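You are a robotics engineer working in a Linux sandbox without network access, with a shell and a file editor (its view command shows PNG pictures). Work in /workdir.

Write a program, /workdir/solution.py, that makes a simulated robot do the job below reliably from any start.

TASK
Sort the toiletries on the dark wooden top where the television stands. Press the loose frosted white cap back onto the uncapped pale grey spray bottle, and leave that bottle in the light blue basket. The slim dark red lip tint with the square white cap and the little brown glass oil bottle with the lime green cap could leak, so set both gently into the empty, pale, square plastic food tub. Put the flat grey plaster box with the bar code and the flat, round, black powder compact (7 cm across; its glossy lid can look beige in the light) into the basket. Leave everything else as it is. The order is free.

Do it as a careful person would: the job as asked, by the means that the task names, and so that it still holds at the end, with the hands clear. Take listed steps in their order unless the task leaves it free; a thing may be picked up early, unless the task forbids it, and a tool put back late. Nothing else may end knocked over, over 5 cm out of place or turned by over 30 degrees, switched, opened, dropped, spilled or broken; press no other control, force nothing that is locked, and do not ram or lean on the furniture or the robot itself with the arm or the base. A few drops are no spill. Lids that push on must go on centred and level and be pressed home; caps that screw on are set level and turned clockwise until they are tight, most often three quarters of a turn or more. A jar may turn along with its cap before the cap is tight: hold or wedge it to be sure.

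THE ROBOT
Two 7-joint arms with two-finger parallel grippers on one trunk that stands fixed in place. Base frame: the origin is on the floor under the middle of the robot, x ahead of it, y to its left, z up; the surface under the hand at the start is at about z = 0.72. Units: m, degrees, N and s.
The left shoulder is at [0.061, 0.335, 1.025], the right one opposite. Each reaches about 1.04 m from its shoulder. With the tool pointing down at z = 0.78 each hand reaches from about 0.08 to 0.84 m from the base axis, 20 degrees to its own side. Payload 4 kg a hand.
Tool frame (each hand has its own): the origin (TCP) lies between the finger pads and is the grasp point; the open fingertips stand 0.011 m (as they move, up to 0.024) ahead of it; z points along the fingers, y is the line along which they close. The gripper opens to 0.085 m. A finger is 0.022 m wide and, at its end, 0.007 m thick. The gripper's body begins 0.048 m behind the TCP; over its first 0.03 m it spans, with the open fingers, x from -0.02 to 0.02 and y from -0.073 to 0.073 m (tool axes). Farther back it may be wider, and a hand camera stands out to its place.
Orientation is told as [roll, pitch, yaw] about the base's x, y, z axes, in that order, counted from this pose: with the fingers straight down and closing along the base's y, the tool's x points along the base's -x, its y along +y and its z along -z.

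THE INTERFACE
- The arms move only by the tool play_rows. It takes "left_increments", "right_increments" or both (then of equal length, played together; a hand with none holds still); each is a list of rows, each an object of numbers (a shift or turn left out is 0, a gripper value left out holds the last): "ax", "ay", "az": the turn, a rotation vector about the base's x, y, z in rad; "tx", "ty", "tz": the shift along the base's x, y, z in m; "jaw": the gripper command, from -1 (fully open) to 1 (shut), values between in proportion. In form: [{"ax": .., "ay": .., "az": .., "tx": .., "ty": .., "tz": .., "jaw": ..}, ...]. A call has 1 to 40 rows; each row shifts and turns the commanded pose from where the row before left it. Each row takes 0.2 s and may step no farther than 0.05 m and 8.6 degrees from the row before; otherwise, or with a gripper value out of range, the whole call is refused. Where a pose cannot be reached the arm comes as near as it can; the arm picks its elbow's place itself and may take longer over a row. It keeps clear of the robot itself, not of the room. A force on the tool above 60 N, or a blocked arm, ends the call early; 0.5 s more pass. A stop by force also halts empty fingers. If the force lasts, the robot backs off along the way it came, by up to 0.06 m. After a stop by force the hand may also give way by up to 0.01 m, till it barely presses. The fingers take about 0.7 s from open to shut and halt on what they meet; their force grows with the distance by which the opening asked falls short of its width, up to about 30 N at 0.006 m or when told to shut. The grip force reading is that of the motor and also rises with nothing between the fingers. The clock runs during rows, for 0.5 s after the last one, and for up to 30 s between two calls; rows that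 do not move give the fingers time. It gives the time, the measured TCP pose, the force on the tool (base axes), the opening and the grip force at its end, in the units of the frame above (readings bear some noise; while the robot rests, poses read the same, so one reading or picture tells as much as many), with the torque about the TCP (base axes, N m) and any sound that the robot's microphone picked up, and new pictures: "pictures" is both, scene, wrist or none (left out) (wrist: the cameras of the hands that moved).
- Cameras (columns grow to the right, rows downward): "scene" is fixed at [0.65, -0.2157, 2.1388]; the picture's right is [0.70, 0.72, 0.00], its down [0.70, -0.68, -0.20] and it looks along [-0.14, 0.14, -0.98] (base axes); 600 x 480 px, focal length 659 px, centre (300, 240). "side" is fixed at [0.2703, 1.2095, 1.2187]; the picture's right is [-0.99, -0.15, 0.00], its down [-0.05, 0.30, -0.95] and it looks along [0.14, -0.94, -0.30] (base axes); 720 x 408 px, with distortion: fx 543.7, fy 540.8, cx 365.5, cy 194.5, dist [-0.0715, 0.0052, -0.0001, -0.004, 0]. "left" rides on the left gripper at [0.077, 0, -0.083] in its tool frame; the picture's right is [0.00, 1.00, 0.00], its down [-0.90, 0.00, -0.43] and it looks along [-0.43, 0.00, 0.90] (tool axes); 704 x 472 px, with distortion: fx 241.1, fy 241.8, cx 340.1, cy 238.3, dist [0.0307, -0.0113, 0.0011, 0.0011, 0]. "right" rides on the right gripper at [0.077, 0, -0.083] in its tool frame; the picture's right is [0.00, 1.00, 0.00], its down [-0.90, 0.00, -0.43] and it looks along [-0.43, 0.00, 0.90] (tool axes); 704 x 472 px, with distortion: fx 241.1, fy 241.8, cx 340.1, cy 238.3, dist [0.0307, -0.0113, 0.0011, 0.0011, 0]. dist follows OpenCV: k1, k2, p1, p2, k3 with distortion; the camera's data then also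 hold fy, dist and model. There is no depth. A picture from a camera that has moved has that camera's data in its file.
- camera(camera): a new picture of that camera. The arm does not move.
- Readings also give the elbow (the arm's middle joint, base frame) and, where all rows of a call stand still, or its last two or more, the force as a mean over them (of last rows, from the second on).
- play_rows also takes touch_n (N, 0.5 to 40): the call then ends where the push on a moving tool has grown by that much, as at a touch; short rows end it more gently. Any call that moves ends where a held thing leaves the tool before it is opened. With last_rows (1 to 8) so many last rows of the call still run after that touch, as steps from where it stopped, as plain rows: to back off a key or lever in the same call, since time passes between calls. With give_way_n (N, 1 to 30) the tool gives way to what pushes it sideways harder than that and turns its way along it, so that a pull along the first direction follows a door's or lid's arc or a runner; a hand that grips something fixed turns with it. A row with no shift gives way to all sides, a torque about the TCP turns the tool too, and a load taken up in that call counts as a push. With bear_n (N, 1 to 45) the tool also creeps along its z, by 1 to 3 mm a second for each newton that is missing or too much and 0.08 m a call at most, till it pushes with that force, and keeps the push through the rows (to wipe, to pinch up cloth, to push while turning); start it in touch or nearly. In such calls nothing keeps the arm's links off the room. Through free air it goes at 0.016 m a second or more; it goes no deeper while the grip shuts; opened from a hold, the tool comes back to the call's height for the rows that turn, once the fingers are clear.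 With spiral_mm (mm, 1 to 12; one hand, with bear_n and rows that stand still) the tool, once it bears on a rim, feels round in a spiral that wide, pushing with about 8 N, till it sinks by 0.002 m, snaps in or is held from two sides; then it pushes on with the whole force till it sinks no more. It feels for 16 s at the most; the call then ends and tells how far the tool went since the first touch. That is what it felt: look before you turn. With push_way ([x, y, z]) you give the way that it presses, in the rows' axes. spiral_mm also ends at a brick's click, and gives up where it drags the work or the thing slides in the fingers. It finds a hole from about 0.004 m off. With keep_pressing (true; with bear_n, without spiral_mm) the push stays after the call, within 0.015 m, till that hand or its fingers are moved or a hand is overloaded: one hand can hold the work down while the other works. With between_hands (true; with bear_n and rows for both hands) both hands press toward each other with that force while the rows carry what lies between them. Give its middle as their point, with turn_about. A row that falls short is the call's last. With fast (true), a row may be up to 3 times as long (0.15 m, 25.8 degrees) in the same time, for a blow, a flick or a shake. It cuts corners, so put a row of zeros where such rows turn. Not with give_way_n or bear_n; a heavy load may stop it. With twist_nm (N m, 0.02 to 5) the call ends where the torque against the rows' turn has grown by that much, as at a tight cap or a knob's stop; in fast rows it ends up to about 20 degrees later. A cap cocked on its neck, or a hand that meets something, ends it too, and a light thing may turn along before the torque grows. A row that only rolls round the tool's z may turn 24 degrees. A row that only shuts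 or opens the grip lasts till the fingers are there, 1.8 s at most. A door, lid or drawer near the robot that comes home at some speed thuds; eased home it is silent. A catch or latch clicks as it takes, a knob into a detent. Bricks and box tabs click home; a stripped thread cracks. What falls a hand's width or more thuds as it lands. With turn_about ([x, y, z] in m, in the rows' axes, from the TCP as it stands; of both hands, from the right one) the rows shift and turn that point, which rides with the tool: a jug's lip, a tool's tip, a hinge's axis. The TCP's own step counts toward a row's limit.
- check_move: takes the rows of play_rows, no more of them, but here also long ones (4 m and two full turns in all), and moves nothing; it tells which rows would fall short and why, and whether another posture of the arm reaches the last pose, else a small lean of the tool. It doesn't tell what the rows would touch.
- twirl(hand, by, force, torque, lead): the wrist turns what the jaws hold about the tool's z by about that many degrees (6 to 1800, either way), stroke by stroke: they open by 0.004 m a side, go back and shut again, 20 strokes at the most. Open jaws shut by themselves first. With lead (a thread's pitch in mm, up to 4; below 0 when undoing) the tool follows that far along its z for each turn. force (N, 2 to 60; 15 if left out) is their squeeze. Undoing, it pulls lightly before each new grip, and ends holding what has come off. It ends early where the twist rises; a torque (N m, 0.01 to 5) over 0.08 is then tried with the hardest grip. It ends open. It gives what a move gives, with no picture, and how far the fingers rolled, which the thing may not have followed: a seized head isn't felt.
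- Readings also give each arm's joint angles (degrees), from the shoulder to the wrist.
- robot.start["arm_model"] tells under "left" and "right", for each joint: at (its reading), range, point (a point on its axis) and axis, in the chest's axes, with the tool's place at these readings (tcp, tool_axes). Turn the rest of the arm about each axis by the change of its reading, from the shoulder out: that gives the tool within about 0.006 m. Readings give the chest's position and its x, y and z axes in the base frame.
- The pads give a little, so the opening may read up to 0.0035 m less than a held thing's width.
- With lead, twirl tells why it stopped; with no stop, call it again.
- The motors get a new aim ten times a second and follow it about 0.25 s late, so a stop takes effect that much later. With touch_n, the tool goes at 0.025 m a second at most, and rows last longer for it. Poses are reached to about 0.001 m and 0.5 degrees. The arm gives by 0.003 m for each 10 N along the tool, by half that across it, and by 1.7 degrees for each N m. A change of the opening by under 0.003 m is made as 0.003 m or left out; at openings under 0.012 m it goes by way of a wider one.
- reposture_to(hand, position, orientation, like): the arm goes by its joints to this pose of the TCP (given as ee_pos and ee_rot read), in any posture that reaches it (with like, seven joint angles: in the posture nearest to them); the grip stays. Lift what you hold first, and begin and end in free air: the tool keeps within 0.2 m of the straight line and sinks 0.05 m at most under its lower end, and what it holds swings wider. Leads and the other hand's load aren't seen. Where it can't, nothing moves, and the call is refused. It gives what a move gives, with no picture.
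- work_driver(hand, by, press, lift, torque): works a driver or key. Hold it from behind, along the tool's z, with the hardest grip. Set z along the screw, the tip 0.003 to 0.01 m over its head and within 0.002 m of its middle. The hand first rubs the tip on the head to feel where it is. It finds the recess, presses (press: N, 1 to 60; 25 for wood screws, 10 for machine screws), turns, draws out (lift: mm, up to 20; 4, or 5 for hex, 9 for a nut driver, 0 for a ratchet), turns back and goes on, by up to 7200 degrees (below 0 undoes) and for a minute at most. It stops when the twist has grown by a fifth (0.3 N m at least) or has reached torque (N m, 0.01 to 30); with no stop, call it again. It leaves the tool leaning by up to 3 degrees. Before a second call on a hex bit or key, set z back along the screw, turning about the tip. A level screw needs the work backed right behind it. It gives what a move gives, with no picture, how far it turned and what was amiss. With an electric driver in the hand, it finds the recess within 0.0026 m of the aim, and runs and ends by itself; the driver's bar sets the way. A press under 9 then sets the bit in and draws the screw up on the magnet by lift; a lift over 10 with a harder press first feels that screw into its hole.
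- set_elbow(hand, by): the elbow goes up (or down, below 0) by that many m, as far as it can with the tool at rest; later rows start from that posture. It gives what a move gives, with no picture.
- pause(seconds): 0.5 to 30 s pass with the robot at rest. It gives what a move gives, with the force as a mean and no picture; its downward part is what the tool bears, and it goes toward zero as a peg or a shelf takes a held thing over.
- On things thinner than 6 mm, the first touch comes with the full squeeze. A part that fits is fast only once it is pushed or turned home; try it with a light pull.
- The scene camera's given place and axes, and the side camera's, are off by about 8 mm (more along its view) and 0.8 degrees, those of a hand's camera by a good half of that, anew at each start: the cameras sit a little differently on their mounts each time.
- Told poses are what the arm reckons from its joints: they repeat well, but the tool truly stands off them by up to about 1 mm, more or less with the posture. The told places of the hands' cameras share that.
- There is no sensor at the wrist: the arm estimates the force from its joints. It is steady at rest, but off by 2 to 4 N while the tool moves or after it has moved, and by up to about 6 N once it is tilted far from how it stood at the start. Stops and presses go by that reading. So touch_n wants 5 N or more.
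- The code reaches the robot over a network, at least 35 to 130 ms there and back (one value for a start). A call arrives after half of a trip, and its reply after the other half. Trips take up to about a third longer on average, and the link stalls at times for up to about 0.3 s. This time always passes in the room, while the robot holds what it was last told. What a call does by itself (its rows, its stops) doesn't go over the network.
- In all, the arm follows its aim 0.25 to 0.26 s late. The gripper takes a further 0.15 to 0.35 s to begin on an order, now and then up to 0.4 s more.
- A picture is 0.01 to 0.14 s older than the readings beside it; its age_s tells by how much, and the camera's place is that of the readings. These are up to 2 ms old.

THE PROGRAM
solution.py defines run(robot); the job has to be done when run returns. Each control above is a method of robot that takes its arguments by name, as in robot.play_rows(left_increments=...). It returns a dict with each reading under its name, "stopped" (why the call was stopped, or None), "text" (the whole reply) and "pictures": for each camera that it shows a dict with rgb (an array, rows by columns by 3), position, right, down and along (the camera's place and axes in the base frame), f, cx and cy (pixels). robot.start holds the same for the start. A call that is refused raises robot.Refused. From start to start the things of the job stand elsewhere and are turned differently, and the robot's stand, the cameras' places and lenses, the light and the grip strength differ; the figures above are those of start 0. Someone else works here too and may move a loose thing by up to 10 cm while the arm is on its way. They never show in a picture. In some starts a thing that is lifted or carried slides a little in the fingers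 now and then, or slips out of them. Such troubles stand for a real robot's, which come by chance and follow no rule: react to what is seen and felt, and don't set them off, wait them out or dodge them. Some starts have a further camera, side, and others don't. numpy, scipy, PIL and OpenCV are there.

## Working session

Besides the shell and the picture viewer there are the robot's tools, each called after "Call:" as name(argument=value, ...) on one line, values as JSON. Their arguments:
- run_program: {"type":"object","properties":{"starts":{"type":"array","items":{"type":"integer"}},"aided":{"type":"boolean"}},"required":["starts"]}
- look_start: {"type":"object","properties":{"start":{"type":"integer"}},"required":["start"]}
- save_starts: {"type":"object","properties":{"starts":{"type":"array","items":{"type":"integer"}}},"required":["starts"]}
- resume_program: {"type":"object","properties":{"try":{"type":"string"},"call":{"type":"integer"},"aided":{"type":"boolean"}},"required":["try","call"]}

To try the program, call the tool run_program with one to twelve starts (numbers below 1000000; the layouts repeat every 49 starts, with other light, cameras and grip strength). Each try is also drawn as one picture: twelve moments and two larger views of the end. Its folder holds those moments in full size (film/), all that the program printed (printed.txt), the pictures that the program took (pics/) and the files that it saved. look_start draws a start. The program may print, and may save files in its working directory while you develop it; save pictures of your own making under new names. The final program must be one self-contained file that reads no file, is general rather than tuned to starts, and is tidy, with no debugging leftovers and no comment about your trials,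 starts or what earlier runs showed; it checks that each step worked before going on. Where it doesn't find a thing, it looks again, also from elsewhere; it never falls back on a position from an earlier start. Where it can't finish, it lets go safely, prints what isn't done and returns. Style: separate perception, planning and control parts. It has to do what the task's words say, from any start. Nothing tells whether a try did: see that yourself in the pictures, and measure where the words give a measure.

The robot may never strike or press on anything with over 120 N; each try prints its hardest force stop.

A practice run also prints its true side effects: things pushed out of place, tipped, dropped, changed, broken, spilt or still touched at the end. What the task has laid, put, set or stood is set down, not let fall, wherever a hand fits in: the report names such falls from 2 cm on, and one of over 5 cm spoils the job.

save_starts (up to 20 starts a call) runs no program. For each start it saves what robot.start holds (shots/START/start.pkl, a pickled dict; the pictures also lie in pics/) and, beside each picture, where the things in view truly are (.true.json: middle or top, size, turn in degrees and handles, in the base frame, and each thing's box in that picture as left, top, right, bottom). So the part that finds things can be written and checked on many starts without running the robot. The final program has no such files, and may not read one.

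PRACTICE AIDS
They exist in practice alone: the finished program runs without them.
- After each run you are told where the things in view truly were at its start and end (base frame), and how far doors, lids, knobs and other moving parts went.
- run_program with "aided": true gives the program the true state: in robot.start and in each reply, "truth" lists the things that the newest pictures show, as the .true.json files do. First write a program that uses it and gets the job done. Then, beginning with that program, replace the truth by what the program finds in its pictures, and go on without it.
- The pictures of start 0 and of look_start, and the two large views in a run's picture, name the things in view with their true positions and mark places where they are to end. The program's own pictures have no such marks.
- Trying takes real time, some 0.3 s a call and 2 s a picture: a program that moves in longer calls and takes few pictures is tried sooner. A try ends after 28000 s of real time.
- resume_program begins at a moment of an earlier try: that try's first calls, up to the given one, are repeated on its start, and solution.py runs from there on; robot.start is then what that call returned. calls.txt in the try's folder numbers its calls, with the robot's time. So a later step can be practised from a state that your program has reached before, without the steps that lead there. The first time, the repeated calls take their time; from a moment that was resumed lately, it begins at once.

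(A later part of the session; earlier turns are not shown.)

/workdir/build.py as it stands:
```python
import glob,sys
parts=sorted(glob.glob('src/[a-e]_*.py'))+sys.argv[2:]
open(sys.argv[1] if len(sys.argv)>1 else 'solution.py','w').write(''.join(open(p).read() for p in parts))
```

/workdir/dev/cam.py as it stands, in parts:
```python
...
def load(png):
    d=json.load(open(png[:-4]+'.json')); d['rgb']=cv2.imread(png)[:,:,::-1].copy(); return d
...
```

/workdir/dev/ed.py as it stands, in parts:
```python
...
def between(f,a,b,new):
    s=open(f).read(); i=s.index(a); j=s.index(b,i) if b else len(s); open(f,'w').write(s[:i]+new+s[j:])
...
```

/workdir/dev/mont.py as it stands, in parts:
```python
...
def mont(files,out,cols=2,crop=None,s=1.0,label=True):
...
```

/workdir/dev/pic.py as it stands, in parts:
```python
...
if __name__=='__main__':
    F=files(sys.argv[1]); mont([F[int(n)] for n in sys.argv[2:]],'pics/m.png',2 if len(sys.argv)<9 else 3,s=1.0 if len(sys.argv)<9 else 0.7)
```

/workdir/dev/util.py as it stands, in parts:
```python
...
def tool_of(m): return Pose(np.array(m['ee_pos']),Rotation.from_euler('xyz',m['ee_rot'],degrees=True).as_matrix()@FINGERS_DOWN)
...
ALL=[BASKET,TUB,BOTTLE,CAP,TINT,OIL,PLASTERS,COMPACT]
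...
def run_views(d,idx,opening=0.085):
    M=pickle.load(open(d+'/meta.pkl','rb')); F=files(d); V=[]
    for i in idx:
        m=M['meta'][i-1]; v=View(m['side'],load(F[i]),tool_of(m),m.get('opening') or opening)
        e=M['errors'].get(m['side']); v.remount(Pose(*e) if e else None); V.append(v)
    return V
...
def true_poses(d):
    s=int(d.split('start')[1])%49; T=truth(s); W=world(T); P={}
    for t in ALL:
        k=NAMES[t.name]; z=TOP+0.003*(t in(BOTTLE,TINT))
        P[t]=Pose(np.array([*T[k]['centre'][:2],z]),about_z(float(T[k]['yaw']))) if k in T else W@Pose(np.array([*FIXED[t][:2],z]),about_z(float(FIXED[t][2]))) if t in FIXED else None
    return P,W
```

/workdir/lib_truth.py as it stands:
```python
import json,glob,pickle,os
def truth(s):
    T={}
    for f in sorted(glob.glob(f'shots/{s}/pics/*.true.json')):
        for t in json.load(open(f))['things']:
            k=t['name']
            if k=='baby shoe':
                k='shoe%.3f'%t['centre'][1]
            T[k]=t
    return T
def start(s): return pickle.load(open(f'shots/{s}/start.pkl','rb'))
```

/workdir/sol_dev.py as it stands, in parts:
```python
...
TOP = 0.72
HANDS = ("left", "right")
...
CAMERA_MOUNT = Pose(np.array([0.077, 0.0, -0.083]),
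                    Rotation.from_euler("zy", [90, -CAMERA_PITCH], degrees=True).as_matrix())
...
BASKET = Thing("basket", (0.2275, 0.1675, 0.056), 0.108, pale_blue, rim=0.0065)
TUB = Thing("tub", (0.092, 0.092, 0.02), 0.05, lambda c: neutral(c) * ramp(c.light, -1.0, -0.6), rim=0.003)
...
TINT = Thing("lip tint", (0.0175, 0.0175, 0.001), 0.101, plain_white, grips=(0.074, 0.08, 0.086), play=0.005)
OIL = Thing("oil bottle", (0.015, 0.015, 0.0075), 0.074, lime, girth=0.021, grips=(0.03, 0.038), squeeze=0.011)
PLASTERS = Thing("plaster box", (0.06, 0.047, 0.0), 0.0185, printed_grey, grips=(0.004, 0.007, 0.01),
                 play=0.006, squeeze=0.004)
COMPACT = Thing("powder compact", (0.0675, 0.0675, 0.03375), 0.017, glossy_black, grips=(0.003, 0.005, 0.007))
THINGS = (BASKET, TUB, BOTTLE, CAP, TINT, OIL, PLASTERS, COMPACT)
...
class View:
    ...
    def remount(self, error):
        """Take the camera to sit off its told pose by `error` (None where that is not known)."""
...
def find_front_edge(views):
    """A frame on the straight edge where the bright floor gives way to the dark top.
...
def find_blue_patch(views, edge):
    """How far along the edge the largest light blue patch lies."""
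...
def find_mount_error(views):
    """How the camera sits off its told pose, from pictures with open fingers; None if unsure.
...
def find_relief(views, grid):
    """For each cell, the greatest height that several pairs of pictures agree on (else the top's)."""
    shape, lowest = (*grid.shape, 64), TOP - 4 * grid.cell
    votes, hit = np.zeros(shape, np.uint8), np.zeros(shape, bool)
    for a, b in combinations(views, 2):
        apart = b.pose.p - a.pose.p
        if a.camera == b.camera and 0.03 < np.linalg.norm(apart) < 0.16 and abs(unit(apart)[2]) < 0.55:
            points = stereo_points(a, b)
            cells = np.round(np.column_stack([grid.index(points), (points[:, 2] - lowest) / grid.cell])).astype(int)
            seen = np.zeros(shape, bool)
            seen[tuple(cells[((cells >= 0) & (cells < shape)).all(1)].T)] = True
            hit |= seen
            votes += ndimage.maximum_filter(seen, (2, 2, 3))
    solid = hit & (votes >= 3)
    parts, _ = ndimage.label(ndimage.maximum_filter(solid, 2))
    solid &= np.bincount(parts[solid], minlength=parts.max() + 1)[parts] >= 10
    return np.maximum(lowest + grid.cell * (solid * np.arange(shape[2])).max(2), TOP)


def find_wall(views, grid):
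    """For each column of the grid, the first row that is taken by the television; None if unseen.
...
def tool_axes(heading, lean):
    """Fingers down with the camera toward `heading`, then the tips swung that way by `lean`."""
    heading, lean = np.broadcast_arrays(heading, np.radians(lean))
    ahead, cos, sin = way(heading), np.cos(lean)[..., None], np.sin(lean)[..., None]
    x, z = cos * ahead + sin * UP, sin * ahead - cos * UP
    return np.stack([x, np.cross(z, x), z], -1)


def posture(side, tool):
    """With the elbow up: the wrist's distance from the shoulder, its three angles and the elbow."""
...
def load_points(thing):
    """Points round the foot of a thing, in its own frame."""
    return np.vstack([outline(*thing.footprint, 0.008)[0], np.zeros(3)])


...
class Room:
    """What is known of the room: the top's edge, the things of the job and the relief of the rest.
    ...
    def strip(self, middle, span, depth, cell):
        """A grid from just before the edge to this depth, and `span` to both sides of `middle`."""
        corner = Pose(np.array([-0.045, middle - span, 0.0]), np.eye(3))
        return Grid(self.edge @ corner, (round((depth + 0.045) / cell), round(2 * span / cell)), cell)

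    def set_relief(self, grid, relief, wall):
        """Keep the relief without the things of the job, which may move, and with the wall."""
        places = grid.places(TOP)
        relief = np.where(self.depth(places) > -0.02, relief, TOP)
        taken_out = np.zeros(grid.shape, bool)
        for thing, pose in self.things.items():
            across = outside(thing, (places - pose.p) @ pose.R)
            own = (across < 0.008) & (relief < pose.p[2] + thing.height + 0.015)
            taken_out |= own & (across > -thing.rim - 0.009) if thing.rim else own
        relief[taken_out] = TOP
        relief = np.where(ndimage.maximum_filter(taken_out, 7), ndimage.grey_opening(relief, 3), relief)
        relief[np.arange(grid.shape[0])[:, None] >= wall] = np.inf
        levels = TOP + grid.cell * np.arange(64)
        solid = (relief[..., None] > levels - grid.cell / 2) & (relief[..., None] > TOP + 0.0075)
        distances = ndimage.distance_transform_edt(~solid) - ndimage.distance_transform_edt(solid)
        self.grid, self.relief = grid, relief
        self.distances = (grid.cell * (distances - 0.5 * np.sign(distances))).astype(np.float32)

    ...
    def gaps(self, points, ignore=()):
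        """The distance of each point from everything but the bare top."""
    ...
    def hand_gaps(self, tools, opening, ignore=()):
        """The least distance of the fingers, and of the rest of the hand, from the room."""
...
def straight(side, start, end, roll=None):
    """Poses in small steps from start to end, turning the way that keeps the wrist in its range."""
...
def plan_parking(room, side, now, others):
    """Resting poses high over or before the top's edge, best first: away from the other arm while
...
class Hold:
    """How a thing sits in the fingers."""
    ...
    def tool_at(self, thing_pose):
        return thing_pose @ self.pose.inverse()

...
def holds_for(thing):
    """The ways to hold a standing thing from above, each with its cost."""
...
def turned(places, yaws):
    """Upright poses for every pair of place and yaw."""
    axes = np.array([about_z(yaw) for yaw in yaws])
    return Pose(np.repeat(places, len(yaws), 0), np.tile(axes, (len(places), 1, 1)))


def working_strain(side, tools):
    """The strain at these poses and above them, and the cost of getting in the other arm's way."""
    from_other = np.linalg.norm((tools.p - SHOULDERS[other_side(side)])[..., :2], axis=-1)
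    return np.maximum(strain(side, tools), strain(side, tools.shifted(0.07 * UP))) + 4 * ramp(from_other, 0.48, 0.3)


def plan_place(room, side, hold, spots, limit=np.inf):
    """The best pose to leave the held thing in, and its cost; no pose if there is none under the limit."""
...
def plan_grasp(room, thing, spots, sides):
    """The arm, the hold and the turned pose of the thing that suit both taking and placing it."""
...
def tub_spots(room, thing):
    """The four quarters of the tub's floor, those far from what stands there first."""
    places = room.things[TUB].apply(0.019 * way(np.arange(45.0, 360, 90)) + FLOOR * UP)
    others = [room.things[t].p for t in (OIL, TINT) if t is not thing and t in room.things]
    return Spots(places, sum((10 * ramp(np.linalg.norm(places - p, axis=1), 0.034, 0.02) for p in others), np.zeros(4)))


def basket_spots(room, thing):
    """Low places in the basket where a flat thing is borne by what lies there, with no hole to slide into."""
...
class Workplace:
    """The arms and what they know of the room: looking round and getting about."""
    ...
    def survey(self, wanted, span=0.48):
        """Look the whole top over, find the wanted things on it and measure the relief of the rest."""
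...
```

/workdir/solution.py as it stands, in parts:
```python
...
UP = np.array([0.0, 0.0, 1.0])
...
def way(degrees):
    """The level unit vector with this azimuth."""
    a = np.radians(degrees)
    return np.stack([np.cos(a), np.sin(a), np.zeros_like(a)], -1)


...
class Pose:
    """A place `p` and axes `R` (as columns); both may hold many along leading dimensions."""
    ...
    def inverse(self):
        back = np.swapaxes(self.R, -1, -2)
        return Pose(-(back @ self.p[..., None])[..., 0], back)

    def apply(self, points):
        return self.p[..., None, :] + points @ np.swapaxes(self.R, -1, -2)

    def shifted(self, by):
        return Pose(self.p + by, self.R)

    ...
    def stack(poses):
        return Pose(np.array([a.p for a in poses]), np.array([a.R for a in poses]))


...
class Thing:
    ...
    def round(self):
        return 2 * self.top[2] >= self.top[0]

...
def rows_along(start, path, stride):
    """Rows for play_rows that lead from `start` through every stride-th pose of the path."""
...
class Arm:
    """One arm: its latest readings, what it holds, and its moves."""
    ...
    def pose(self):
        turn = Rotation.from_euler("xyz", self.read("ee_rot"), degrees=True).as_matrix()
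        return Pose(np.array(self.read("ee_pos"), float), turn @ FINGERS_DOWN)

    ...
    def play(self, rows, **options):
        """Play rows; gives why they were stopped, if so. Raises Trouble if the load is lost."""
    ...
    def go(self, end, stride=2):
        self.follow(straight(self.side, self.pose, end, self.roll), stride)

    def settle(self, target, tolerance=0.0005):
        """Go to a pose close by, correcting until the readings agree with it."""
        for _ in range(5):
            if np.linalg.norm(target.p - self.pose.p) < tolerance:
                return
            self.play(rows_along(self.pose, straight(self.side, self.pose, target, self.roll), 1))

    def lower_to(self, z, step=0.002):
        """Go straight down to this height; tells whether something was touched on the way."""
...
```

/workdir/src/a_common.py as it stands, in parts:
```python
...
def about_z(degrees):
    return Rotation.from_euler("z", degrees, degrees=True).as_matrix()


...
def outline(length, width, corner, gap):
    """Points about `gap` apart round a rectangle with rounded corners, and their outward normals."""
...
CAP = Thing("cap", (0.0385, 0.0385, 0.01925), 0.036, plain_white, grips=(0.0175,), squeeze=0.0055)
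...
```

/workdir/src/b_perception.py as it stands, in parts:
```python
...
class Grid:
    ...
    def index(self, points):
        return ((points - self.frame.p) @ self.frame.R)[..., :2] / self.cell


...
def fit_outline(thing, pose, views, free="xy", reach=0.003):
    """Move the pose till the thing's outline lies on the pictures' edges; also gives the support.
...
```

```bash
cd /workdir && cat > dev/exp_probe.py <<'EOF'


def run(robot):
    arm = Arm(robot, "left")
    start = arm.pose
    foot = start.apply(np.array([[-0.0083, 0, 0.0394]]))[0]
    hold = start.inverse() @ Pose(foot, np.eye(3))
    centre = np.array([0.6235, -0.0562, 0.8753]) + foot - start.p
    def attempt(e, sign):
        c = centre + e[0] * way(start.yaw) + e[1] * way(start.yaw + 90)
        u = sign * way(start.yaw)
        def tool(along, up, tilt):
            return Pose(c + along * u + up * UP, Rotation.from_rotvec(np.radians(tilt) * np.cross(UP, u)).as_matrix()) @ hold.inverse()
        arm.go(arm.pose.shifted((0.882 - arm.pose.p[2]) * UP))
        arm.settle(tool(0.003, 0.007, 12), 0.0006)
        keys = [tool(0.003, 0.007, 12), tool(0.003, 0.0017, 12), tool(-0.002, 0.0017, 12), tool(-0.002, -0.003, 0), tool(0.0, -0.004, 0)]
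        rows = []
        for a, b in zip(keys, keys[1:]):
            for k in range(4):
                part = [Pose(a.p + t * (b.p - a.p), Rotation.from_rotvec(t * Rotation.from_matrix(b.R @ a.R.T).as_rotvec()).as_matrix() @ a.R) for t in (k / 4, (k + 1) / 4)]
                rows += rows_along(part[0], Pose.stack(part[1:]), 1)
            rows.append({"tz": 0.0})
        stop = arm.play(rows, touch_n=5)
        z1 = (arm.pose @ hold).p[2] - c[2]
        arm.lower_to(0.861)
        return '%s %+d %s z %.1f %.1f' % (np.round(1000 * np.array(e), 1).tolist(), sign, (stop or '')[:18], 1000 * z1, 1000 * ((arm.pose @ hold).p[2] - c[2]))
    for i, e in enumerate([(0, 0), (1.5, 0), (-1.5, 0), (0, 1.5), (0, -1.5), (1.2, 1.2), (-1.2, -1.2), (-1.2, 1.2), (1.2, -1.2), (0, 2.2), (0, -2.2), (2.2, 0), (-2.2, 0), (0, 0)]):
        print(attempt(np.array(e) / 1000, 1 if i % 2 else -1), robot.camera(camera="left") and '')
EOF
python build.py solution.py dev/exp_probe.py
```

```text
(no output)
```

Call:
resume_program(try="017_start20", call=90, aided=true)

```text
start 20: the program ran to its end; ended at 251 s after 133 calls; force stops 0; side effects: face mist/cap is still touched; picture: runs/019_start20/film.png
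truly, at the start (base frame, m): face mist bottle middle [0.623, -0.056, 0.779], turned -15.0 degrees; lip tint middle [0.71, 0.098, 0.757], turned -110.0 degrees; food box middle [0.914, 0.25, 0.745], turned 17.0 degrees; hair oil bottle middle [0.905, 0.113, 0.755], turned -135.0 degrees; powder compact middle [0.805, 0.147, 0.725], turned -81.0 degrees; plastic basket middle [0.667, 0.016, 0.774], turned -148.0 degrees; plaster box middle [0.432, -0.165, 0.729], turned -85.0 degrees; face mist bottle button middle [0.623, -0.056, 0.848], slid to -0.0 (shut 0.0, open 0.005); television middle [0.715, -0.241, 0.925], turned -135.0 degrees; pill box lid middle [0.477, -0.16, 0.732], turned to -0.0 degrees (shut 0.0, open 105.0); pill box middle [0.478, -0.16, 0.724], turned -157.0 degrees; body scrub tube middle [0.607, -0.012, 0.782], turned 144.0 degrees; paper slip middle [0.523, -0.122, 0.72], its own corners [[0.533, -0.072, 0.72], [0.476, -0.138, 0.72], [0.513, -0.171, 0.72], [0.571, -0.105, 0.72]], 100% lying open; face mist bottle cap middle [0.587, -0.148, 0.738], turned -135.0 degrees; battery pack middle [0.471, -0.248, 0.728], turned -131.0 degrees; day cream tube middle [0.603, 0.029, 0.78], turned 116.0 degrees
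truly, at the end (base frame, m): face mist bottle middle [0.625, -0.057, 0.779], turned -16.0 degrees; lip tint middle [0.71, 0.098, 0.757], turned -110.0 degrees; food box middle [0.914, 0.25, 0.745], turned 17.0 degrees; hair oil bottle middle [0.905, 0.113, 0.755], turned -135.0 degrees; powder compact middle [0.805, 0.147, 0.725], turned -81.0 degrees; plastic basket middle [0.667, 0.016, 0.774], turned -148.0 degrees; plaster box middle [0.432, -0.165, 0.729], turned -85.0 degrees; face mist bottle button middle [0.625, -0.057, 0.848], slid to -0.0 (shut 0.0, open 0.005); face mist bottle cap middle [0.625, -0.057, 0.845], turned 158.0 degrees; body scrub tube middle [0.607, -0.012, 0.782], turned 144.0 degrees; baby shoe middle [0.68, -0.001, 0.774]; day cream tube middle [0.603, 0.029, 0.78], turned 116.0 degrees; face wash tube middle [0.631, 0.048, 0.782], turned 95.0 degrees; face mask box middle [0.673, -0.007, 0.74], turned -148.0 degrees; baby shoe middle [0.728, 0.033, 0.774]; soap box middle [0.722, 0.038, 0.74], turned -58.0 degrees
truly, parts that move: face mist bottle button slides from 0 (shut) to 5 (open) mm: -0 at the start, -0 to -0 on the way, -0 at the end; pill box lid turns from 0 (shut) to 105 (open) degrees: -0 at the start, -0 to -0 on the way, -0 at the end
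[0.0, 0.0] -1  z -2.8 -8.3 
[1.5, 0.0] +1  z -4.4 -8.6 
[-1.5, 0.0] -1  z -2.9 -8.7 
[0.0, 1.5] +1 stopped in row 20  z 0.0 -0.1 
[0.0, -1.5] -1  z -3.0 -8.4 
[1.2, 1.2] +1 stopped in row 14  z -1.2 -2.2 
[-1.2, -1.2] -1  z -2.9 -8.3 
[-1.2, 1.2] +1  z -3.2 -8.3 
[1.2, -1.2] -1  z -3.4 -8.4 
[0.0, 2.2] +1  z -3.9 -8.3 
[0.0, -2.2] -1 stopped in row 13  z 2.2 1.4 
[2.2, 0.0] +1  z -3.9 -8.4 
[-2.2, 0.0] -1  z 0.2 0.3 
[0.0, 0.0] +1  z -3.5 -8.5
```

```bash
cd /workdir && cat > dev/tmp.py <<'EOF'
from dev.util import *
C2=replace(CAP,shoulder=1e-4,girth=0.0385)
for s,idx in ((32,(20,21,24,29,31,33,36)),(20,(21,22)),(21,(20,21)),(22,(19,20)),(11,(20,21))):
    d=f'runs/017_start{s}'; M=pickle.load(open(d+'/meta.pkl','rb'))['meta']; V=run_views(d,idx); first=None
    for i,v in zip(idx,V):
        t=[t for t in M[i-1]['truth'] if t['name']=='face mist bottle cap'][0]
        true=Pose(np.array(t['centre'])-0.018*UP,np.eye(3))
        if first is None: first=v.tool.inverse()@true
        guess=v.tool@first; out=[]
        for th,free in ((CAP,'xyz'),(C2,'xyz'),(C2,'xyzt')):
            best=max((fit_outline(th,guess.shifted(v.tool.R@np.array([dx,0,dz])),[v],free) for dx in (0,) for dz in (-0.012,-0.008,-0.004,0,0.004)),key=lambda r:r[1])
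            p,sup=best; out.append('%.2f %s %.0f'%(sup,np.round(1000*(about_z(v.tool.yaw).T@(p.p-true.p)),1).tolist(),np.degrees(np.arccos(p.R[2,2]))))
        print(s,i,'slid',np.round(1000*((v.tool.inverse()@true).p-first.p),1).tolist(),*out,sep=' | ')
EOF
python -m dev.tmp
```

```text
32 | 20 | slid | [0.0, 0.0, 0.0] | 0.95 [1.7, -0.5, -0.6] 0 | 0.83 [-0.5, -0.3, -2.9] 0 | 0.81 [0.2, -0.2, -1.5] 2
32 | 21 | slid | [0.2, 1.1, -3.8] | 0.74 [1.1, 0.5, -1.2] 1 | 0.72 [-1.3, 0.7, -3.6] 1 | 0.78 [-0.0, 0.9, -1.5] 2
32 | 24 | slid | [0.5, 0.7, -3.4] | 0.72 [-0.4, 0.2, -1.8] 0 | 0.64 [-0.8, 0.4, -2.3] 0 | 0.64 [-0.2, 0.5, -1.1] 2
32 | 29 | slid | [0.1, 0.4, -8.0] | 0.62 [1.6, -0.1, -0.4] 0 | 0.67 [-0.0, 0.2, -1.8] 0 | 0.66 [0.1, 0.2, -1.0] 2
32 | 31 | slid | [-0.4, 0.3, -8.2] | 0.83 [2.1, 0.4, -0.8] 0 | 0.60 [-2.1, 0.2, -5.0] 0 | 0.72 [-0.2, 0.1, -2.6] 1
32 | 33 | slid | [-0.4, 0.1, -12.7] | 0.68 [1.6, -0.1, -0.8] 1 | 0.63 [0.8, -0.1, -1.6] 1 | 0.75 [1.2, 0.2, -0.8] 2
32 | 36 | slid | [-0.3, 0.5, -13.4] | 0.69 [1.6, 0.1, -1.6] 0 | 0.67 [-0.5, 0.3, -3.6] 0 | 0.72 [0.4, 0.4, -2.3] 1
20 | 21 | slid | [0.0, 0.0, 0.0] | 0.96 [0.7, -0.2, -1.1] 0 | 0.96 [-0.7, -0.3, -4.0] 0 | 0.96 [-0.4, -0.3, -2.6] 1
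20 | 22 | slid | [-0.8, 0.4, 0.3] | 0.87 [-0.2, -0.2, -3.5] 0 | 0.69 [0.9, -0.0, -1.6] 0 | 0.70 [0.7, 0.3, -2.6] 2
21 | 20 | slid | [0.0, 0.0, 0.0] | 0.95 [-0.6, -0.7, -1.3] 0 | 0.88 [-3.0, -0.6, -4.0] 0 | 0.88 [-1.9, -0.7, -2.1] 1
21 | 21 | slid | [-0.2, 0.7, -0.0] | 0.71 [-3.2, -0.2, -4.2] 0 | 0.62 [-2.2, 0.2, -3.3] 0 | 0.61 [-1.5, 0.3, -2.0] 2
22 | 19 | slid | [0.0, 0.0, 0.0] | 0.87 [2.0, -0.0, -0.2] 0 | 0.74 [0.6, 0.4, -1.9] 0 | 0.76 [1.3, 0.4, -0.6] 1
22 | 20 | slid | [0.6, -0.6, -0.2] | 0.71 [0.5, 0.2, -2.0] 0 | 0.68 [-1.3, -0.0, -4.0] 0 | 0.75 [-0.8, -0.1, -2.8] 2
11 | 20 | slid | [0.0, 0.0, 0.0] | 1.00 [1.7, 0.5, -1.1] 0 | 0.84 [-0.4, 0.6, -3.4] 0 | 0.88 [0.4, 0.8, -2.0] 1
11 | 21 | slid | [-0.1, -0.6, 0.2] | 0.75 [-0.4, 0.3, -3.6] 0 | 0.51 [-1.1, -0.1, -4.4] 0 | 0.49 [-0.5, 0.0, -3.0] 1
```

```bash
cd /workdir && for s in 21 42 22; do echo == $s; grep -n -B2 -A1 "!!\|CHECK" runs/017_start$s/log.txt | awk '{k=$0; sub(/^[0-9]+[-:] *[0-9.]+/,"",k); if(k!=p) print; p=k}' | cut -c1-210; done; grep -h PUT runs/017_*/log.txt | cut -c1-150
```

```text
== 21
45-171.2   in hand#36 err [-1.1, 0.6, -0.6] tilt 0
46-171.2 confirm#36 tub False 0.00 0.00 err [-0.3, 0.2, 0.0] tilt 0
47:171.2 !! OutOfReach no free way for the left hand
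49-174.3   in hand#37 err [-1.2, 0.6, -0.3] tilt 0
--
51-177.5   in hand#38 err [-0.9, 0.9, 0.0] tilt 0
52-177.5 confirm#38 tub False 0.00 0.00 err [0.8, 0.6, 0.0] tilt 0
53:177.5 !! OutOfReach no free way for the left hand
55-181.2   in hand#39 err [-0.7, 0.8, -0.1] tilt 0
--
57-185.2   in hand#40 err [-1.6, 0.9, -0.3] tilt 0
58-185.2 confirm#40 tub False 0.00 0.00 err [0.7, 0.3, 0.0] tilt 0
59:185.2 !! OutOfReach no free way for the left hand
61-188.2   in hand#41 err [-1.2, 1.3, 0.6] tilt 0
--
63-191.5   in hand#42 err [-1.3, 0.6, -1.4] tilt 1
64-191.5 confirm#42 tub False 0.00 0.00 err [0.8, 0.3, 0.0] tilt 0
65:191.5 !! OutOfReach no free way for the left hand
67-195.5   in hand#43 err [-1.2, 0.8, 0.7] tilt 1
68-195.5 search tub err [0.6, 0.4, 0.0] tilt 0
69:195.5 !! Trouble the tub keeps moving
== 42
19- 80.0   in hand#22 err [0.4, 1.8, 0.2] tilt 0
20- 81.1   in hand#23 err [0.8, 1.4, 0.0] tilt 0
21: 81.1 !! OutOfReach no room for the right hand
22- 81.1 search spray bottle err [1.1, 2.2, 0.0] tilt None
--
28-112.7    X#116 play_rows heard: snap
29-112.7   press True r [0.5177, -0.0891, 0.8854] h0 l1 q[2, 56, -30] F[0.1, 1.5, 17.9] o0.0000/17
30:113.9 !! OutOfReach no free way for the right hand
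36-119.7 confirm#27 oil bottle True 1.00 1.00 err [0.7, -0.2, 2.0] tilt 0
--
47-141.8   lower 0.7485 True l [0.837, 0.3181, 0.7832] h-39 l31 q[-23, 44, 63] F[-2.6, -0.1, 1.4] o0.0199/25
48-144.4 PUT oil bottle ([0.842, 0.313, 0.758], -115.0, 0) released [0.843 0.313 0.723] in basket [414.2, 133.0]
49:144.4 !! OutOfReach no free way for the right hand
55-147.8 confirm#35 lip tint True 1.00 1.00 err [0.9, 0.2, 0.0] tilt 0
--
66-169.2   lower 0.7993 True l [0.8677, 0.3392, 0.8348] h0 l24 q[-13, 50, 6] F[-1.5, 0.7, 1.0] o0.0180/24
67-171.7 PUT lip tint ([0.868, 0.34, 0.803], 0.0, 0) released [0.87  0.339 0.724] in basket [450.5, 141.5]
68:171.7 !! OutOfReach no free way for the right hand
74-175.8 confirm#43 powder compact True 0.81 1.00 err [-0.1, -1.0, 0.5] tilt 0
--
93-216.5 confirm#54 plaster box True 0.88 1.00 err [2.3, 0.9, 0.3] tilt 0
94-216.5   tool frame [7.9, -0.6, 28.1] [8.0, -0.0, 28.1]
95:216.5 !! OutOfReach no free way for the right hand
== 22
22- 98.0   lower 0.8610 True r [0.4835, -0.055, 0.8758] h59 l0 q[32, 61, 1] F[0.1, -0.7, 0.1] o0.0389/16
23-104.5   lower 0.8610 True r [0.4828, -0.0545, 0.8671] h59 l0 q[32, 60, 1] F[1.0, -0.2, 1.8] o0.0389/17
24:110.6    CHECK left hand would fall short: row 9, 10, 11 (row 9: joint 1 at its end (1 is at the shoulder); short by 0.026 m and 0.0 degrees; another posture of the arm reaches the last pose)
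25:110.6 !! OutOfReach the left arm cannot follow the path
26-116.1    X#107 set_elbow left hand out of reach, approached as far as the arm can: row 1
--
56-183.2   lower 0.7605 False l [0.8885, 0.2028, 0.7602] h-10 l24 q[89, 65, -16] F[-1.3, 0.7, 0.4] o0.0842/0
57-183.2 confirm#40 powder compact False 0.12 0.88 err [-61.2, -47.0, -0.5] tilt 0
58:183.2 !! OutOfReach no free way for the left hand
59-191.5    X#183 set_elbow left hand out of reach, approached as far as the arm can: row 1
167.3 PUT oil bottle ([0.552, 0.883, 0.758], -60.0, 0) released [0.551 0.883 0.723] in basket [410.1, 2.3]
193.6 PUT powder compact ([0.507, 0.506, 0.8], 27.0, 23) released [0.5   0.507 0.797] in basket [32.5, -32.3]
219.8 PUT plaster box ([0.517, 0.495, 0.82], 77.0, 22) released [0.508 0.498 0.811] in basket [25.3, -43.2]
145.8 PUT oil bottle ([0.933, 0.198, 0.758], -105.0, 0) released [0.933 0.199 0.723] in basket [430.2, -14.6]
140.8 PUT oil bottle ([0.747, 0.27, 0.758], -15.0, 0) released [0.747 0.271 0.723] in basket [322.9, 98.7]
173.7 PUT lip tint ([0.768, 0.301, 0.803], 10.0, 0) released [0.77  0.302 0.723] in basket [358.7, 112.7]
221.5 PUT powder compact ([0.573, 0.003, 0.803], 26.0, 24) released [0.569 0.015 0.8  ] in basket [36.8, -24.5]
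253.8 PUT plaster box ([0.586, -0.006, 0.821], 35.0, 23) released [0.576 0.007 0.821] in basket [37.5, -36.5]
144.4 PUT oil bottle ([0.842, 0.313, 0.758], -115.0, 0) released [0.843 0.313 0.723] in basket [414.2, 133.0]
171.7 PUT lip tint ([0.868, 0.34, 0.803], 0.0, 0) released [0.87  0.339 0.724] in basket [450.5, 141.5]
199.7 PUT powder compact ([0.611, -0.036, 0.8], -40.0, 23) released [ 0.607 -0.03   0.794] in basket [33.0, -33.7]
```

```bash
cd /workdir && cat > /tmp/e1.py <<'EOF'
from dev.ed import *
U='dev/util.py'
between(U,'def survey(d,calib=True):','from dev.pic import files','')
open(U,'a').write('''
def meta(d): return pickle.load(open(d+'/meta.pkl','rb'))['meta']
def survey_views(d):
    M=meta(d); n=0
    while n<len(M) and abs((tool_of(M[n])@CAMERA_MOUNT).p[2]-1.03)<0.004 and M[n]['opening']>0.084: n+=1
    V=run_views(d,range(1,n+1)); c=d+'/calib2.pkl'
    if not os.path.exists(c):
        for v in V: v.remount(None)
        E={h:find_mount_error([v for v in V if v.camera==h]) for h in HANDS}
        pickle.dump({h:(e.p,e.R) for h,e in E.items() if e},open(c,'wb'))
    E=pickle.load(open(c,'rb')); V=[v for v in V if v.camera in E]
    for v in V: v.remount(Pose(*E[v.camera]))
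    return V
def room_of(d):
    V=survey_views(d); P,W=true_poses(d); e=find_front_edge(V); m=find_blue_patch(V,e); room=Room(e)
    room.things={t:P[t] for t in ALL if P[t]}
    g=room.strip(m,0.7,0.38,0.003); c=d+'/relief2.npy'
    if not os.path.exists(c): np.save(c,find_relief(V,g))
    wall=find_wall(V,g); room.set_relief(g,np.load(c),wall)
    return room,V,W,wall
''')
EOF
PYTHONPATH=. python /tmp/e1.py; python build.py sol_dev.py; sed -n 84,95p runs/017_start42/log.txt | cut -c1-140; cat > dev/tmp.py <<'EOF'
from dev.util import *
d='runs/017_start42'; room,V,W,wall=room_of(d); M=meta(d)
def explain(side,start,end,opening,hold=None):
    line=straight(side,start,end); ig=(hold.thing,) if hold else ()
    print('from',np.round(start.p,2),round(start.yaw),'to',np.round(end.p,2),round(end.yaw),'roll',np.round(posture(side,start)[3]),np.round(posture(side,end)[3]),'n',len(line.p))
    for bulge in (0,0.06,0.15):
        arch=np.sin(np.linspace(0,np.pi,len(line.p)))[:,None]**0.7
        base=line.shifted(-bulge*np.nan_to_num(arch)*room.edge.R[:,0]); hi=base.shifted(np.maximum(TOP+0.33-base.p[:,2],0)[:,None]*UP)
        g=np.minimum(*room.hand_gaps(hi,opening,ig)); print('  bulge',bulge,'gap',np.round(g[::max(1,len(g)//8)],3),'reach',np.round(posture(side,base)[0].min(),3))
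now=Pose(np.array([0.5177,-0.0891,0.935]),tool_axes(0.,0.)); left=tool_of(M[22+4])
for p in plan_parking(room,'right',now,[left])[:2]: explain('right',now,p,0.0)
tool=tool_of(M[53]); hold=Hold(PLASTERS,0.06,tool.inverse()@room.things[PLASTERS]); room.things[COMPACT]=Pose(np.array([0.607,-0.03,0.794]),np.eye(3))
pose,c=plan_place(room,'right',hold,basket_spots(room,PLASTERS)); explain('right',tool,hold.tool_at(pose).shifted(0.04*UP),0.06,hold)
room,V,W,wall=room_of('runs/017_start11'); P,_=true_poses('runs/017_start11')
for side in HANDS:
  best=[]
  for hold,cost in holds_for(TINT):
    poses=turned(P[TINT].p[None],P[TINT].yaw+np.arange(0,360,90)); tools=hold.tool_at(poses); st=working_strain(side,tools); f,b=room.hand_gaps(tools,hold.wide,(TINT,))
    best+=[(round(min(f[i]+0.002,b[i])*1000,1),round(tools[i].yaw),round(np.degrees(np.arcsin(tools[i].R[2,0]))),round(f[i]*1000,1),round(b[i]*1000,1),round(st[i],1)) for i in range(4) if np.isfinite(st[i])]
  print(side,[tuple(map(float,b)) for b in sorted(best)[::-1][:5]])
EOF
python -m dev.tmp
```

```text
191.8   lower 0.8496 False l [0.6042, -0.0252, 0.8494] h-59 l31 q[-11, 21, 46] F[-3.4, -0.5, 0.9] o0.0720/27
197.0   lower 0.8026 True l [0.6045, -0.0256, 0.8152] h-59 l31 q[-11, 17, 47] F[-3.1, -0.4, 2.9] o0.0720/27
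199.7 PUT powder compact ([0.611, -0.036, 0.8], -40.0, 23) released [ 0.607 -0.03   0.794] in basket [33.0, -33.7]
208.1 confirm#51 plaster box True 0.97 1.00 err [2.4, 0.9, 0.3] tilt 0
213.4   lower 0.7659 False r [0.3304, -0.2003, 0.7662] h4 l-20 q[-1, 44, -16] F[-0.4, 2.1, -0.6] o0.0725/0
213.4 confirm#52 plaster box True 0.97 1.00 err [2.6, 0.8, 0.3] tilt 0
215.2   lower 0.7486 False r [0.3307, -0.2004, 0.7491] h4 l-20 q[-1, 41, -15] F[-0.7, 1.9, -0.8] o0.0725/0
215.2 confirm#53 plaster box True 0.96 1.00 err [2.4, 0.9, 0.3] tilt 0
216.5   grip r [0.3307, -0.2004, 0.7491] h4 l-20 q[-1, 41, -15] F[-0.8, 1.8, -0.7] o0.0595/8
216.5 confirm#54 plaster box True 0.88 1.00 err [2.3, 0.9, 0.3] tilt 0
216.5   tool frame [7.9, -0.6, 28.1] [8.0, -0.0, 28.1]
216.5 !! OutOfReach no free way for the right hand
from [ 0.52 -0.09  0.94] 0 to [ 0.29 -0.05  1.02] 50 roll 28.0 0.0 n 25
  bulge 0 gap [ 0.031  0.013 -0.009 -0.018 -0.012  0.005  0.019  0.031  0.033] reach 0.475
  bulge 0.06 gap [ 0.031 -0.004 -0.011  0.01   0.025  0.03   0.032  0.031  0.033] reach 0.475
  bulge 0.15 gap [0.031 0.    0.025 0.024 0.025 0.03  0.032 0.031 0.033] reach 0.475
from [ 0.52 -0.09  0.94] 0 to [ 0.29 -0.14  1.02] 40 roll 28.0 0.0 n 25
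  bulge 0 gap [ 0.032  0.017  0.001 -0.004  0.006 -0.007 -0.001  0.016  0.042] reach 0.431
  bulge 0.06 gap [ 0.032 -0.006 -0.018 -0.003 -0.005  0.006  0.02   0.033  0.042] reach 0.431
  bulge 0.15 gap [ 0.032 -0.009  0.024  0.027  0.031  0.031  0.037  0.047  0.042] reach 0.431
from [ 0.33 -0.2   0.75] 5 to [ 0.61 -0.03  0.88] 130 roll 9.0 -83.0 n 64
  bulge 0 gap [0.067 0.041 0.021 0.012 0.016 0.024 0.027 0.026] reach 0.406
  bulge 0.06 gap [ 0.067  0.017 -0.013 -0.018 -0.012  0.015  0.028  0.026] reach 0.406
  bulge 0.15 gap [ 0.067 -0.009  0.007  0.024  0.027  0.043  0.04   0.027] reach 0.402
left [(5.0, 115.0, 31.0, 3.0, 26.0, 1.0), (4.9, 115.0, 45.0, 2.9, 15.2, 1.6), (4.9, 115.0, 38.0, 2.9, 18.9, 1.3), (4.9, 115.0, 8.0, 2.9, 40.5, 0.1), (4.9, 115.0, 0.0, 2.9, 46.2, 0.0)]
right []
```

```bash
cd /workdir && head -8 runs/017_start11/log.txt | cut -c1-80; cat > dev/relief_show.py <<'EOF'
from dev.util import *
ims=[]
for d in sys.argv[1:]:
    room,V,W,wall=room_of(d); r=np.clip((np.nan_to_num(room.relief,posinf=1)-TOP)/0.19,0,1)
    im=cv2.applyColorMap(np.uint8(255*r),cv2.COLORMAP_TURBO)
    for t,p in room.things.items():
        for q in room.grid.index(p.apply(outline(*t.footprint,0.004)[0])): im[int(round(q[0])),int(round(q[1]))]=255
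    ims.append(cv2.resize(im[10:115,70:-20][::-1,::-1],None,fx=3.5,fy=3.5,interpolation=cv2.INTER_NEAREST))
mont(ims,'pics/m.png',1)
EOF
python -m dev.relief_show runs/017_start42 runs/017_start11 runs/017_start21
```

```text
 47.5 search basket err [0.1, 0.3, 0.0] tilt 0
 47.5 search tub err [1.2, 1.0, 0.0] tilt 0
 47.5 search spray bottle err [0.3, 0.3, -0.0] tilt None
 47.5 search cap err [0.5, 0.1, -0.0] tilt 0
 47.5 search lip tint err [0.8, 0.4, -0.0] tilt 0
 47.5 search oil bottle err [1.1, 0.5, 2.0] tilt 0
 47.5 search plaster box err [0.2, 0.6, 0.2] tilt 0
 47.5 search powder compact err [0.8, 0.6, 0.5] tilt 0
```

View /workdir/pics/m.png

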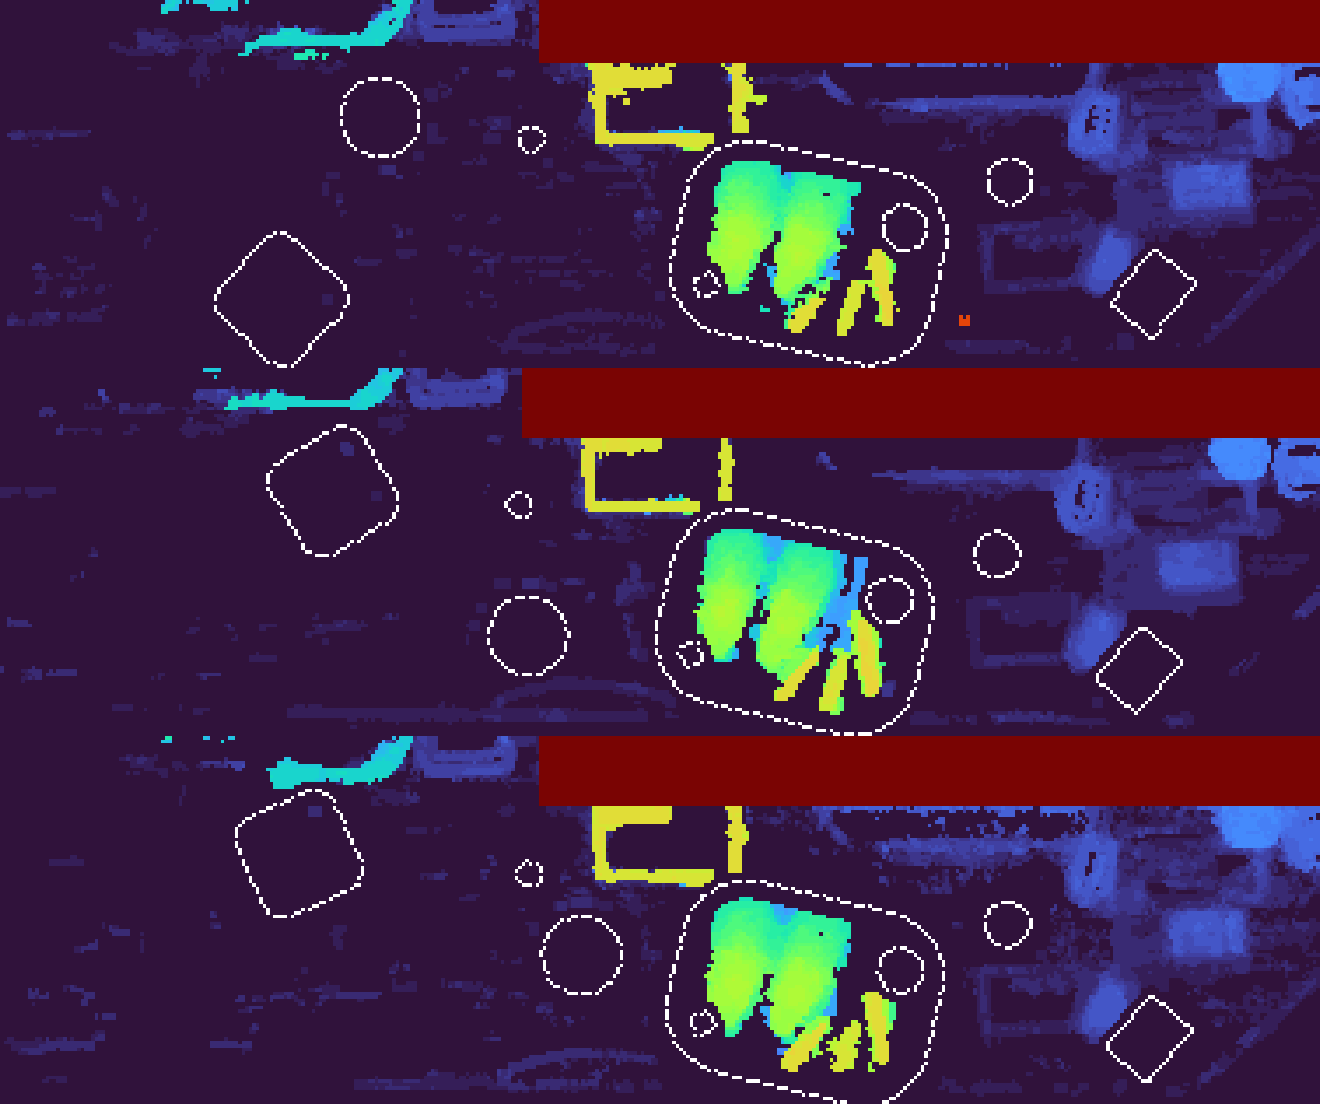

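```bash
cd /workdir && cat > /tmp/e1.py <<'EOF'
from dev.ed import *
sub(C,'levels = TOP + grid.cell * np.arange(64)','levels = np.arange(TOP, TOP + 0.25, grid.cell)')
sub(B,'[parts] >= 10','[parts] >= 20')
open('dev/util.py','a').write('''
def replay(d,own=True):
    V=survey_views(d)
    if own: V=run_views(d,range(1,len(V)+1))
    w=Workplace.__new__(Workplace); w.room=Room(find_front_edge(V)); w.middle=find_blue_patch(V,w.room.edge)
    w.take_pictures=lambda span:V; w.survey(THINGS); return w,V
''')
EOF
PYTHONPATH=. python /tmp/e1.py; python build.py sol_dev.py; cat > dev/tmp.py <<'EOF'
from dev.util import *
d='runs/017_start11'; w,V=replay(d); room=w.room; P,_=true_poses(d)
print({t.name:round(room.things[t].yaw-P[t].yaw,1) for t in (TINT,BASKET,TUB)})
room.things[OIL]=Pose(np.array([0.551,0.883,0.723]),np.eye(3))
best=[]; side='left'
for hold,cost in holds_for(TINT):
    poses=turned(room.things[TINT].p[None],room.things[TINT].yaw+np.arange(0,360,90)); tools=hold.tool_at(poses); st=working_strain(side,tools); f,b=room.hand_gaps(tools,hold.wide,(TINT,))
    for i in range(4):
        if np.isfinite(st[i]) and f[i]>0.0005: best.append((round(min(f[i]+0.002,b[i])*1000,1),round(tools[i].yaw),round(np.degrees(np.arcsin(tools[i].R[2,0]))),round(f[i]*1000,1),round(b[i]*1000,1),round(st[i],1),round(plan_place(room,side,hold,tub_spots(room,TINT))[1],1)))
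print(len(best),[tuple(map(float,b)) for b in sorted(best)[::-1][:8]])
S=tub_spots(room,TINT); print(S, [np.round(room.gaps(p+0.008*UP+load_points(TINT),(TINT,)).min(),4) for p in S.places])
EOF
python -m dev.tmp; grep -n "tub\|oil" runs/017_start11/log.txt | cut -c1-130
```

```text
{'lip tint': np.float64(90.0), 'basket': np.float64(180.0), 'tub': np.float64(89.8)}
37 [(4.9, 115.0, 45.0, 2.9, 15.5, 1.6, 0.5), (4.9, 115.0, 8.0, 2.9, 44.8, 0.1, 6.0), (4.9, 115.0, 0.0, 2.9, 46.2, 0.0, inf), (4.9, -65.0, 0.0, 2.9, 46.2, 0.1, inf), (4.8, -65.0, -10.0, 2.8, 44.1, 0.0, 6.9), (4.6, 115.0, 16.0, 2.6, 40.9, 0.3, 0.6), (4.6, 115.0, -20.0, 2.6, 38.9, 0.0, 1.4), (4.5, 115.0, 24.0, 2.5, 33.4, 0.7, 0.1)]
Spots(places=array([[0.57560271, 0.89848501, 0.723     ],
       [0.55276217, 0.88433194, 0.723     ],
       [0.56691524, 0.86149139, 0.723     ],
       [0.58975578, 0.87564447, 0.723     ]]), costs=array([ 3.52125488, 10.        ,  5.17386762,  0.        ])) [np.float64(0.0091), np.float64(-0.0083), np.float64(0.007), np.float64(0.0138)]
2: 47.5 search tub err [1.2, 1.0, 0.0] tilt 0
6: 47.5 search oil bottle err [1.1, 0.5, 2.0] tilt 0
30:146.2 confirm#24 oil bottle True 1.00 1.00 err [-0.7, 1.0, 2.0] tilt 0
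32:149.6 confirm#25 oil bottle True 0.61 1.00 err [-0.2, 1.0, 2.0] tilt 0
34:152.7 confirm#26 oil bottle True 0.82 1.00 err [-0.7, 1.4, 2.0] tilt 0
36:153.9 confirm#27 oil bottle True 0.84 1.00 err [-0.6, 1.5, 2.0] tilt 0
39:156.7 confirm#28 tub True 1.00 0.85 err [-0.6, 0.2, 0.0] tilt 0
42:167.3 PUT oil bottle ([0.552, 0.883, 0.758], -60.0, 0) released [0.551 0.883 0.723] in basket [410.1, 2.3]
```

```bash
cd /workdir && sed -i 's/\[parts\] >= 20/[parts] >= 10/' sol_dev.py && cat > dev/tmp.py <<'EOF'
from dev.util import *
d='runs/017_start11'; w,V=replay(d); room=w.room
c=np.round(room.grid.index(room.things[TINT].p)).astype(int); print(np.round(1000*(room.relief[c[0]-9:c[0]+10,c[1]-9:c[1]+10]-TOP)).astype(int))
room.things[OIL]=Pose(np.array([0.551,0.883,0.723]),np.eye(3))
try: print(plan_grasp(room,TINT,tub_spots(room,TINT),['left'])[0])
except Trouble as e: print(e)
EOF
python -m dev.tmp; python build.py sol_dev.py
```

```text
[[ 0  0  0  0  0  0  0  0  0  0  0  0  0  0  0  0  0  0  0]
 [ 0  0  0  0  0  0  0  0  0  0  0  0  0  0  0  0  0  0  0]
 [ 0  0  0  0  0  0  0  0  0  0  0  0  0  0  0  0  0  0  0]
 [ 0  0  0  0  0  0  0  0  0  0  0  0  0  0  0  0  0  0  0]
 [ 0  0  0  0  0  0  0  0  0  0  0  0  0  0  0  0  0  0  0]
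 [ 0  0  0  0  0  0  0  0  0  0  0  0  0  0  0  0  0  0  0]
 [ 0  0  0  0  0  0  0  0  0  0  0  0  0  0  0  0  0  0  0]
 [63 63 63  0  0  0  0  0  0  0  0  0  0  0  0  0  0  0  0]
 [84 84 84  0  0  0  0  0  0  0  0  0  0  0  0  0  0  0  0]
 [87 90 90 90  0  0  0  0  0  0  0  0  0  0  0  0  0  0  0]
 [90 90 90 90  0  0  0  0  0  0  0  0  0  0  0  0  0  0  0]
 [90 90 90 90 90  0  0  0  0  0  0  0  0  0  0  0  0  0  0]
 [90 90 93 93 93  0  0  0  0  0  0  0  0  0  0  0  0  0  0]
 [90 90 93 93 93  0  0  0  0  0  0  0  0  0  0  0  0  0  0]
 [93 93 93 93 93 93  0  0  0  0  0  0  0  0  0  0  0  0  0]
 [93 93 93 93 93 93 84  0  0  0  0  0  0  0  0  0  0  0  0]
 [96 96 96 93 93 93 84 78  0  0  0  0  0  0  0  0  0  0  0]
 [99 99 96 93 93 93 84 78  0  0  0  0  0  0  0  0  0  0  0]
 [99 99 96 96 93 93 90 78  0  0  0  0  0  0  0  0  0  0  0]]
left
```

```bash
cd /workdir && cat > dev/tmp.py <<'EOF'
from dev.util import *
import sol_dev
d='runs/017_start11'; V=run_views(d,range(1,17)); P,_=true_poses(d)
print([ (np.round(m['ee_pos'],2).tolist()) for m in meta(d)[14:19]])
class R:
    def __init__(s,st): s.start=st
st=start(11)
for c in ('left','right','scene'): st['pictures'][c]=load(d+f'/pics/000_{c}.png') if os.path.exists(d+f'/pics/000_{c}.png') else st['pictures'][c]
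w=Workplace(R(st)); print(w.middle); w.take_pictures=lambda span:V; w.survey(THINGS); room=w.room
room.things[OIL]=Pose(np.array([0.551,0.883,0.723]),np.eye(3))
c=np.round(room.grid.index(room.things[TINT].p)).astype(int); print(np.round(1000*(room.relief[c[0]-9:c[0]+10:2,c[1]-9:c[1]+10]-TOP)).astype(int))
try: print(plan_grasp(room,TINT,tub_spots(room,TINT),['left'])[0])
except Trouble as e: print(e)
EOF
sed -i 's/\[parts\] >= 20/[parts] >= 10/' sol_dev.py; python -m dev.tmp; python build.py sol_dev.py; sed -n 22,29p runs/017_start11/log.txt | cut -c1-130;  sed -n 38,45p runs/017_start11/log.txt | cut -c1-130
```

```text
[[0.4, 0.86, 0.92], [0.49, 0.93, 0.92], [0.52, 0.31, 0.83], [0.52, 0.31, 0.79], [0.52, 0.31, 0.76]]
0.44999999999999996
[[ 0  0  0  0  0  0  0  0  0  0  0  0  0  0  0  0  0  0  0]
 [ 0  0  0  0  0  0  0  0  0  0  0  0  0  0  0  0  0  0  0]
 [ 0  0  0  0  0  0  0  0  0  0  0  0  0  0  0  0  0  0  0]
 [ 0  0  0  0  0  0  0  0  0  0  0  0  0  0  0  0  0  0  0]
 [63 63 63  0  0  0  0  0  0  0  0  0  0  0  0  0  0  0  0]
 [90 90 90  0  0  0  0  0  0  0  0  0  0  0  0  0  0  0  0]
 [90 93 93 93  0  0  0  0  0  0  0  0  0  0  0  0  0  0  0]
 [93 93 93 93 93  0  0  0  0  0  0 99 99 99  0  0  0  0  0]
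 [96 96 96 93 93 84 78  0  0  0  0 99 99 99  0  0  0  0  0]
 [99 99 96 93 93 90 78 78  0  0  0  0  0  0  0  0  0  0  0]]
no way to take and place the lip tint
103.3   lower 0.8606 True l [0.4817, 0.4014, 0.8749] h-59 l0 q[7, 47, 63] F[-1.0, -0.7, 0.7] o0.0385/17
108.5   lower 0.8606 True l [0.4807, 0.4021, 0.875] h-59 l0 q[6, 48, 64] F[0.2, -0.7, 0.6] o0.0385/16
113.8   lower 0.8606 True l [0.4802, 0.4011, 0.8748] h-60 l0 q[7, 47, 64] F[-0.6, -0.9, 0.2] o0.0385/15
119.0   lower 0.8606 True l [0.4804, 0.3998, 0.8749] h-60 l0 q[7, 47, 63] F[-0.3, -0.3, 0.0] o0.0385/15
124.9   lower 0.8606 True l [0.4821, 0.3991, 0.8664] h-60 l0 q[7, 46, 63] F[-0.2, -0.2, 0.9] o0.0385/16
134.8   lower 0.8790 True l [0.4812, 0.3999, 0.8863] h10 l0 q[-3, 50, 2] F[0.8, 0.2, 1.8] o0.0000/17
139.3    X#140 play_rows heard: snap
139.3   press True l [0.4815, 0.4, 0.8847] h10 l0 q[-3, 49, 2] F[0.0, -0.4, 19.8] o0.0000/17
156.7   in hand#28 err [-1.5, 0.3, 2.5] tilt 0
156.7 confirm#28 tub True 1.00 0.85 err [-0.6, 0.2, 0.0] tilt 0
162.1   lower 0.7974 False l [0.547, 0.8839, 0.7972] h170 l-20 q[-49, 72, -97] F[0.5, 0.8, 0.9] o0.0204/26
164.7   lower 0.7504 True l [0.5471, 0.8842, 0.7856] h170 l-20 q[-51, 71, -96] F[-0.1, 0.1, 0.6] o0.0204/26
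167.3 PUT oil bottle ([0.552, 0.883, 0.758], -60.0, 0) released [0.551 0.883 0.723] in basket [410.1, 2.3]
167.3 !! Trouble no way to take and place the lip tint
172.0 confirm#34 powder compact True 0.85 1.00 err [0.1, 0.8, 0.5] tilt 0
175.6   lower 0.7605 False l [0.4491, 0.7115, 0.7604] h119 l8 q[-26, 45, -59] F[-0.7, 0.6, 1.5] o0.0836/0
```

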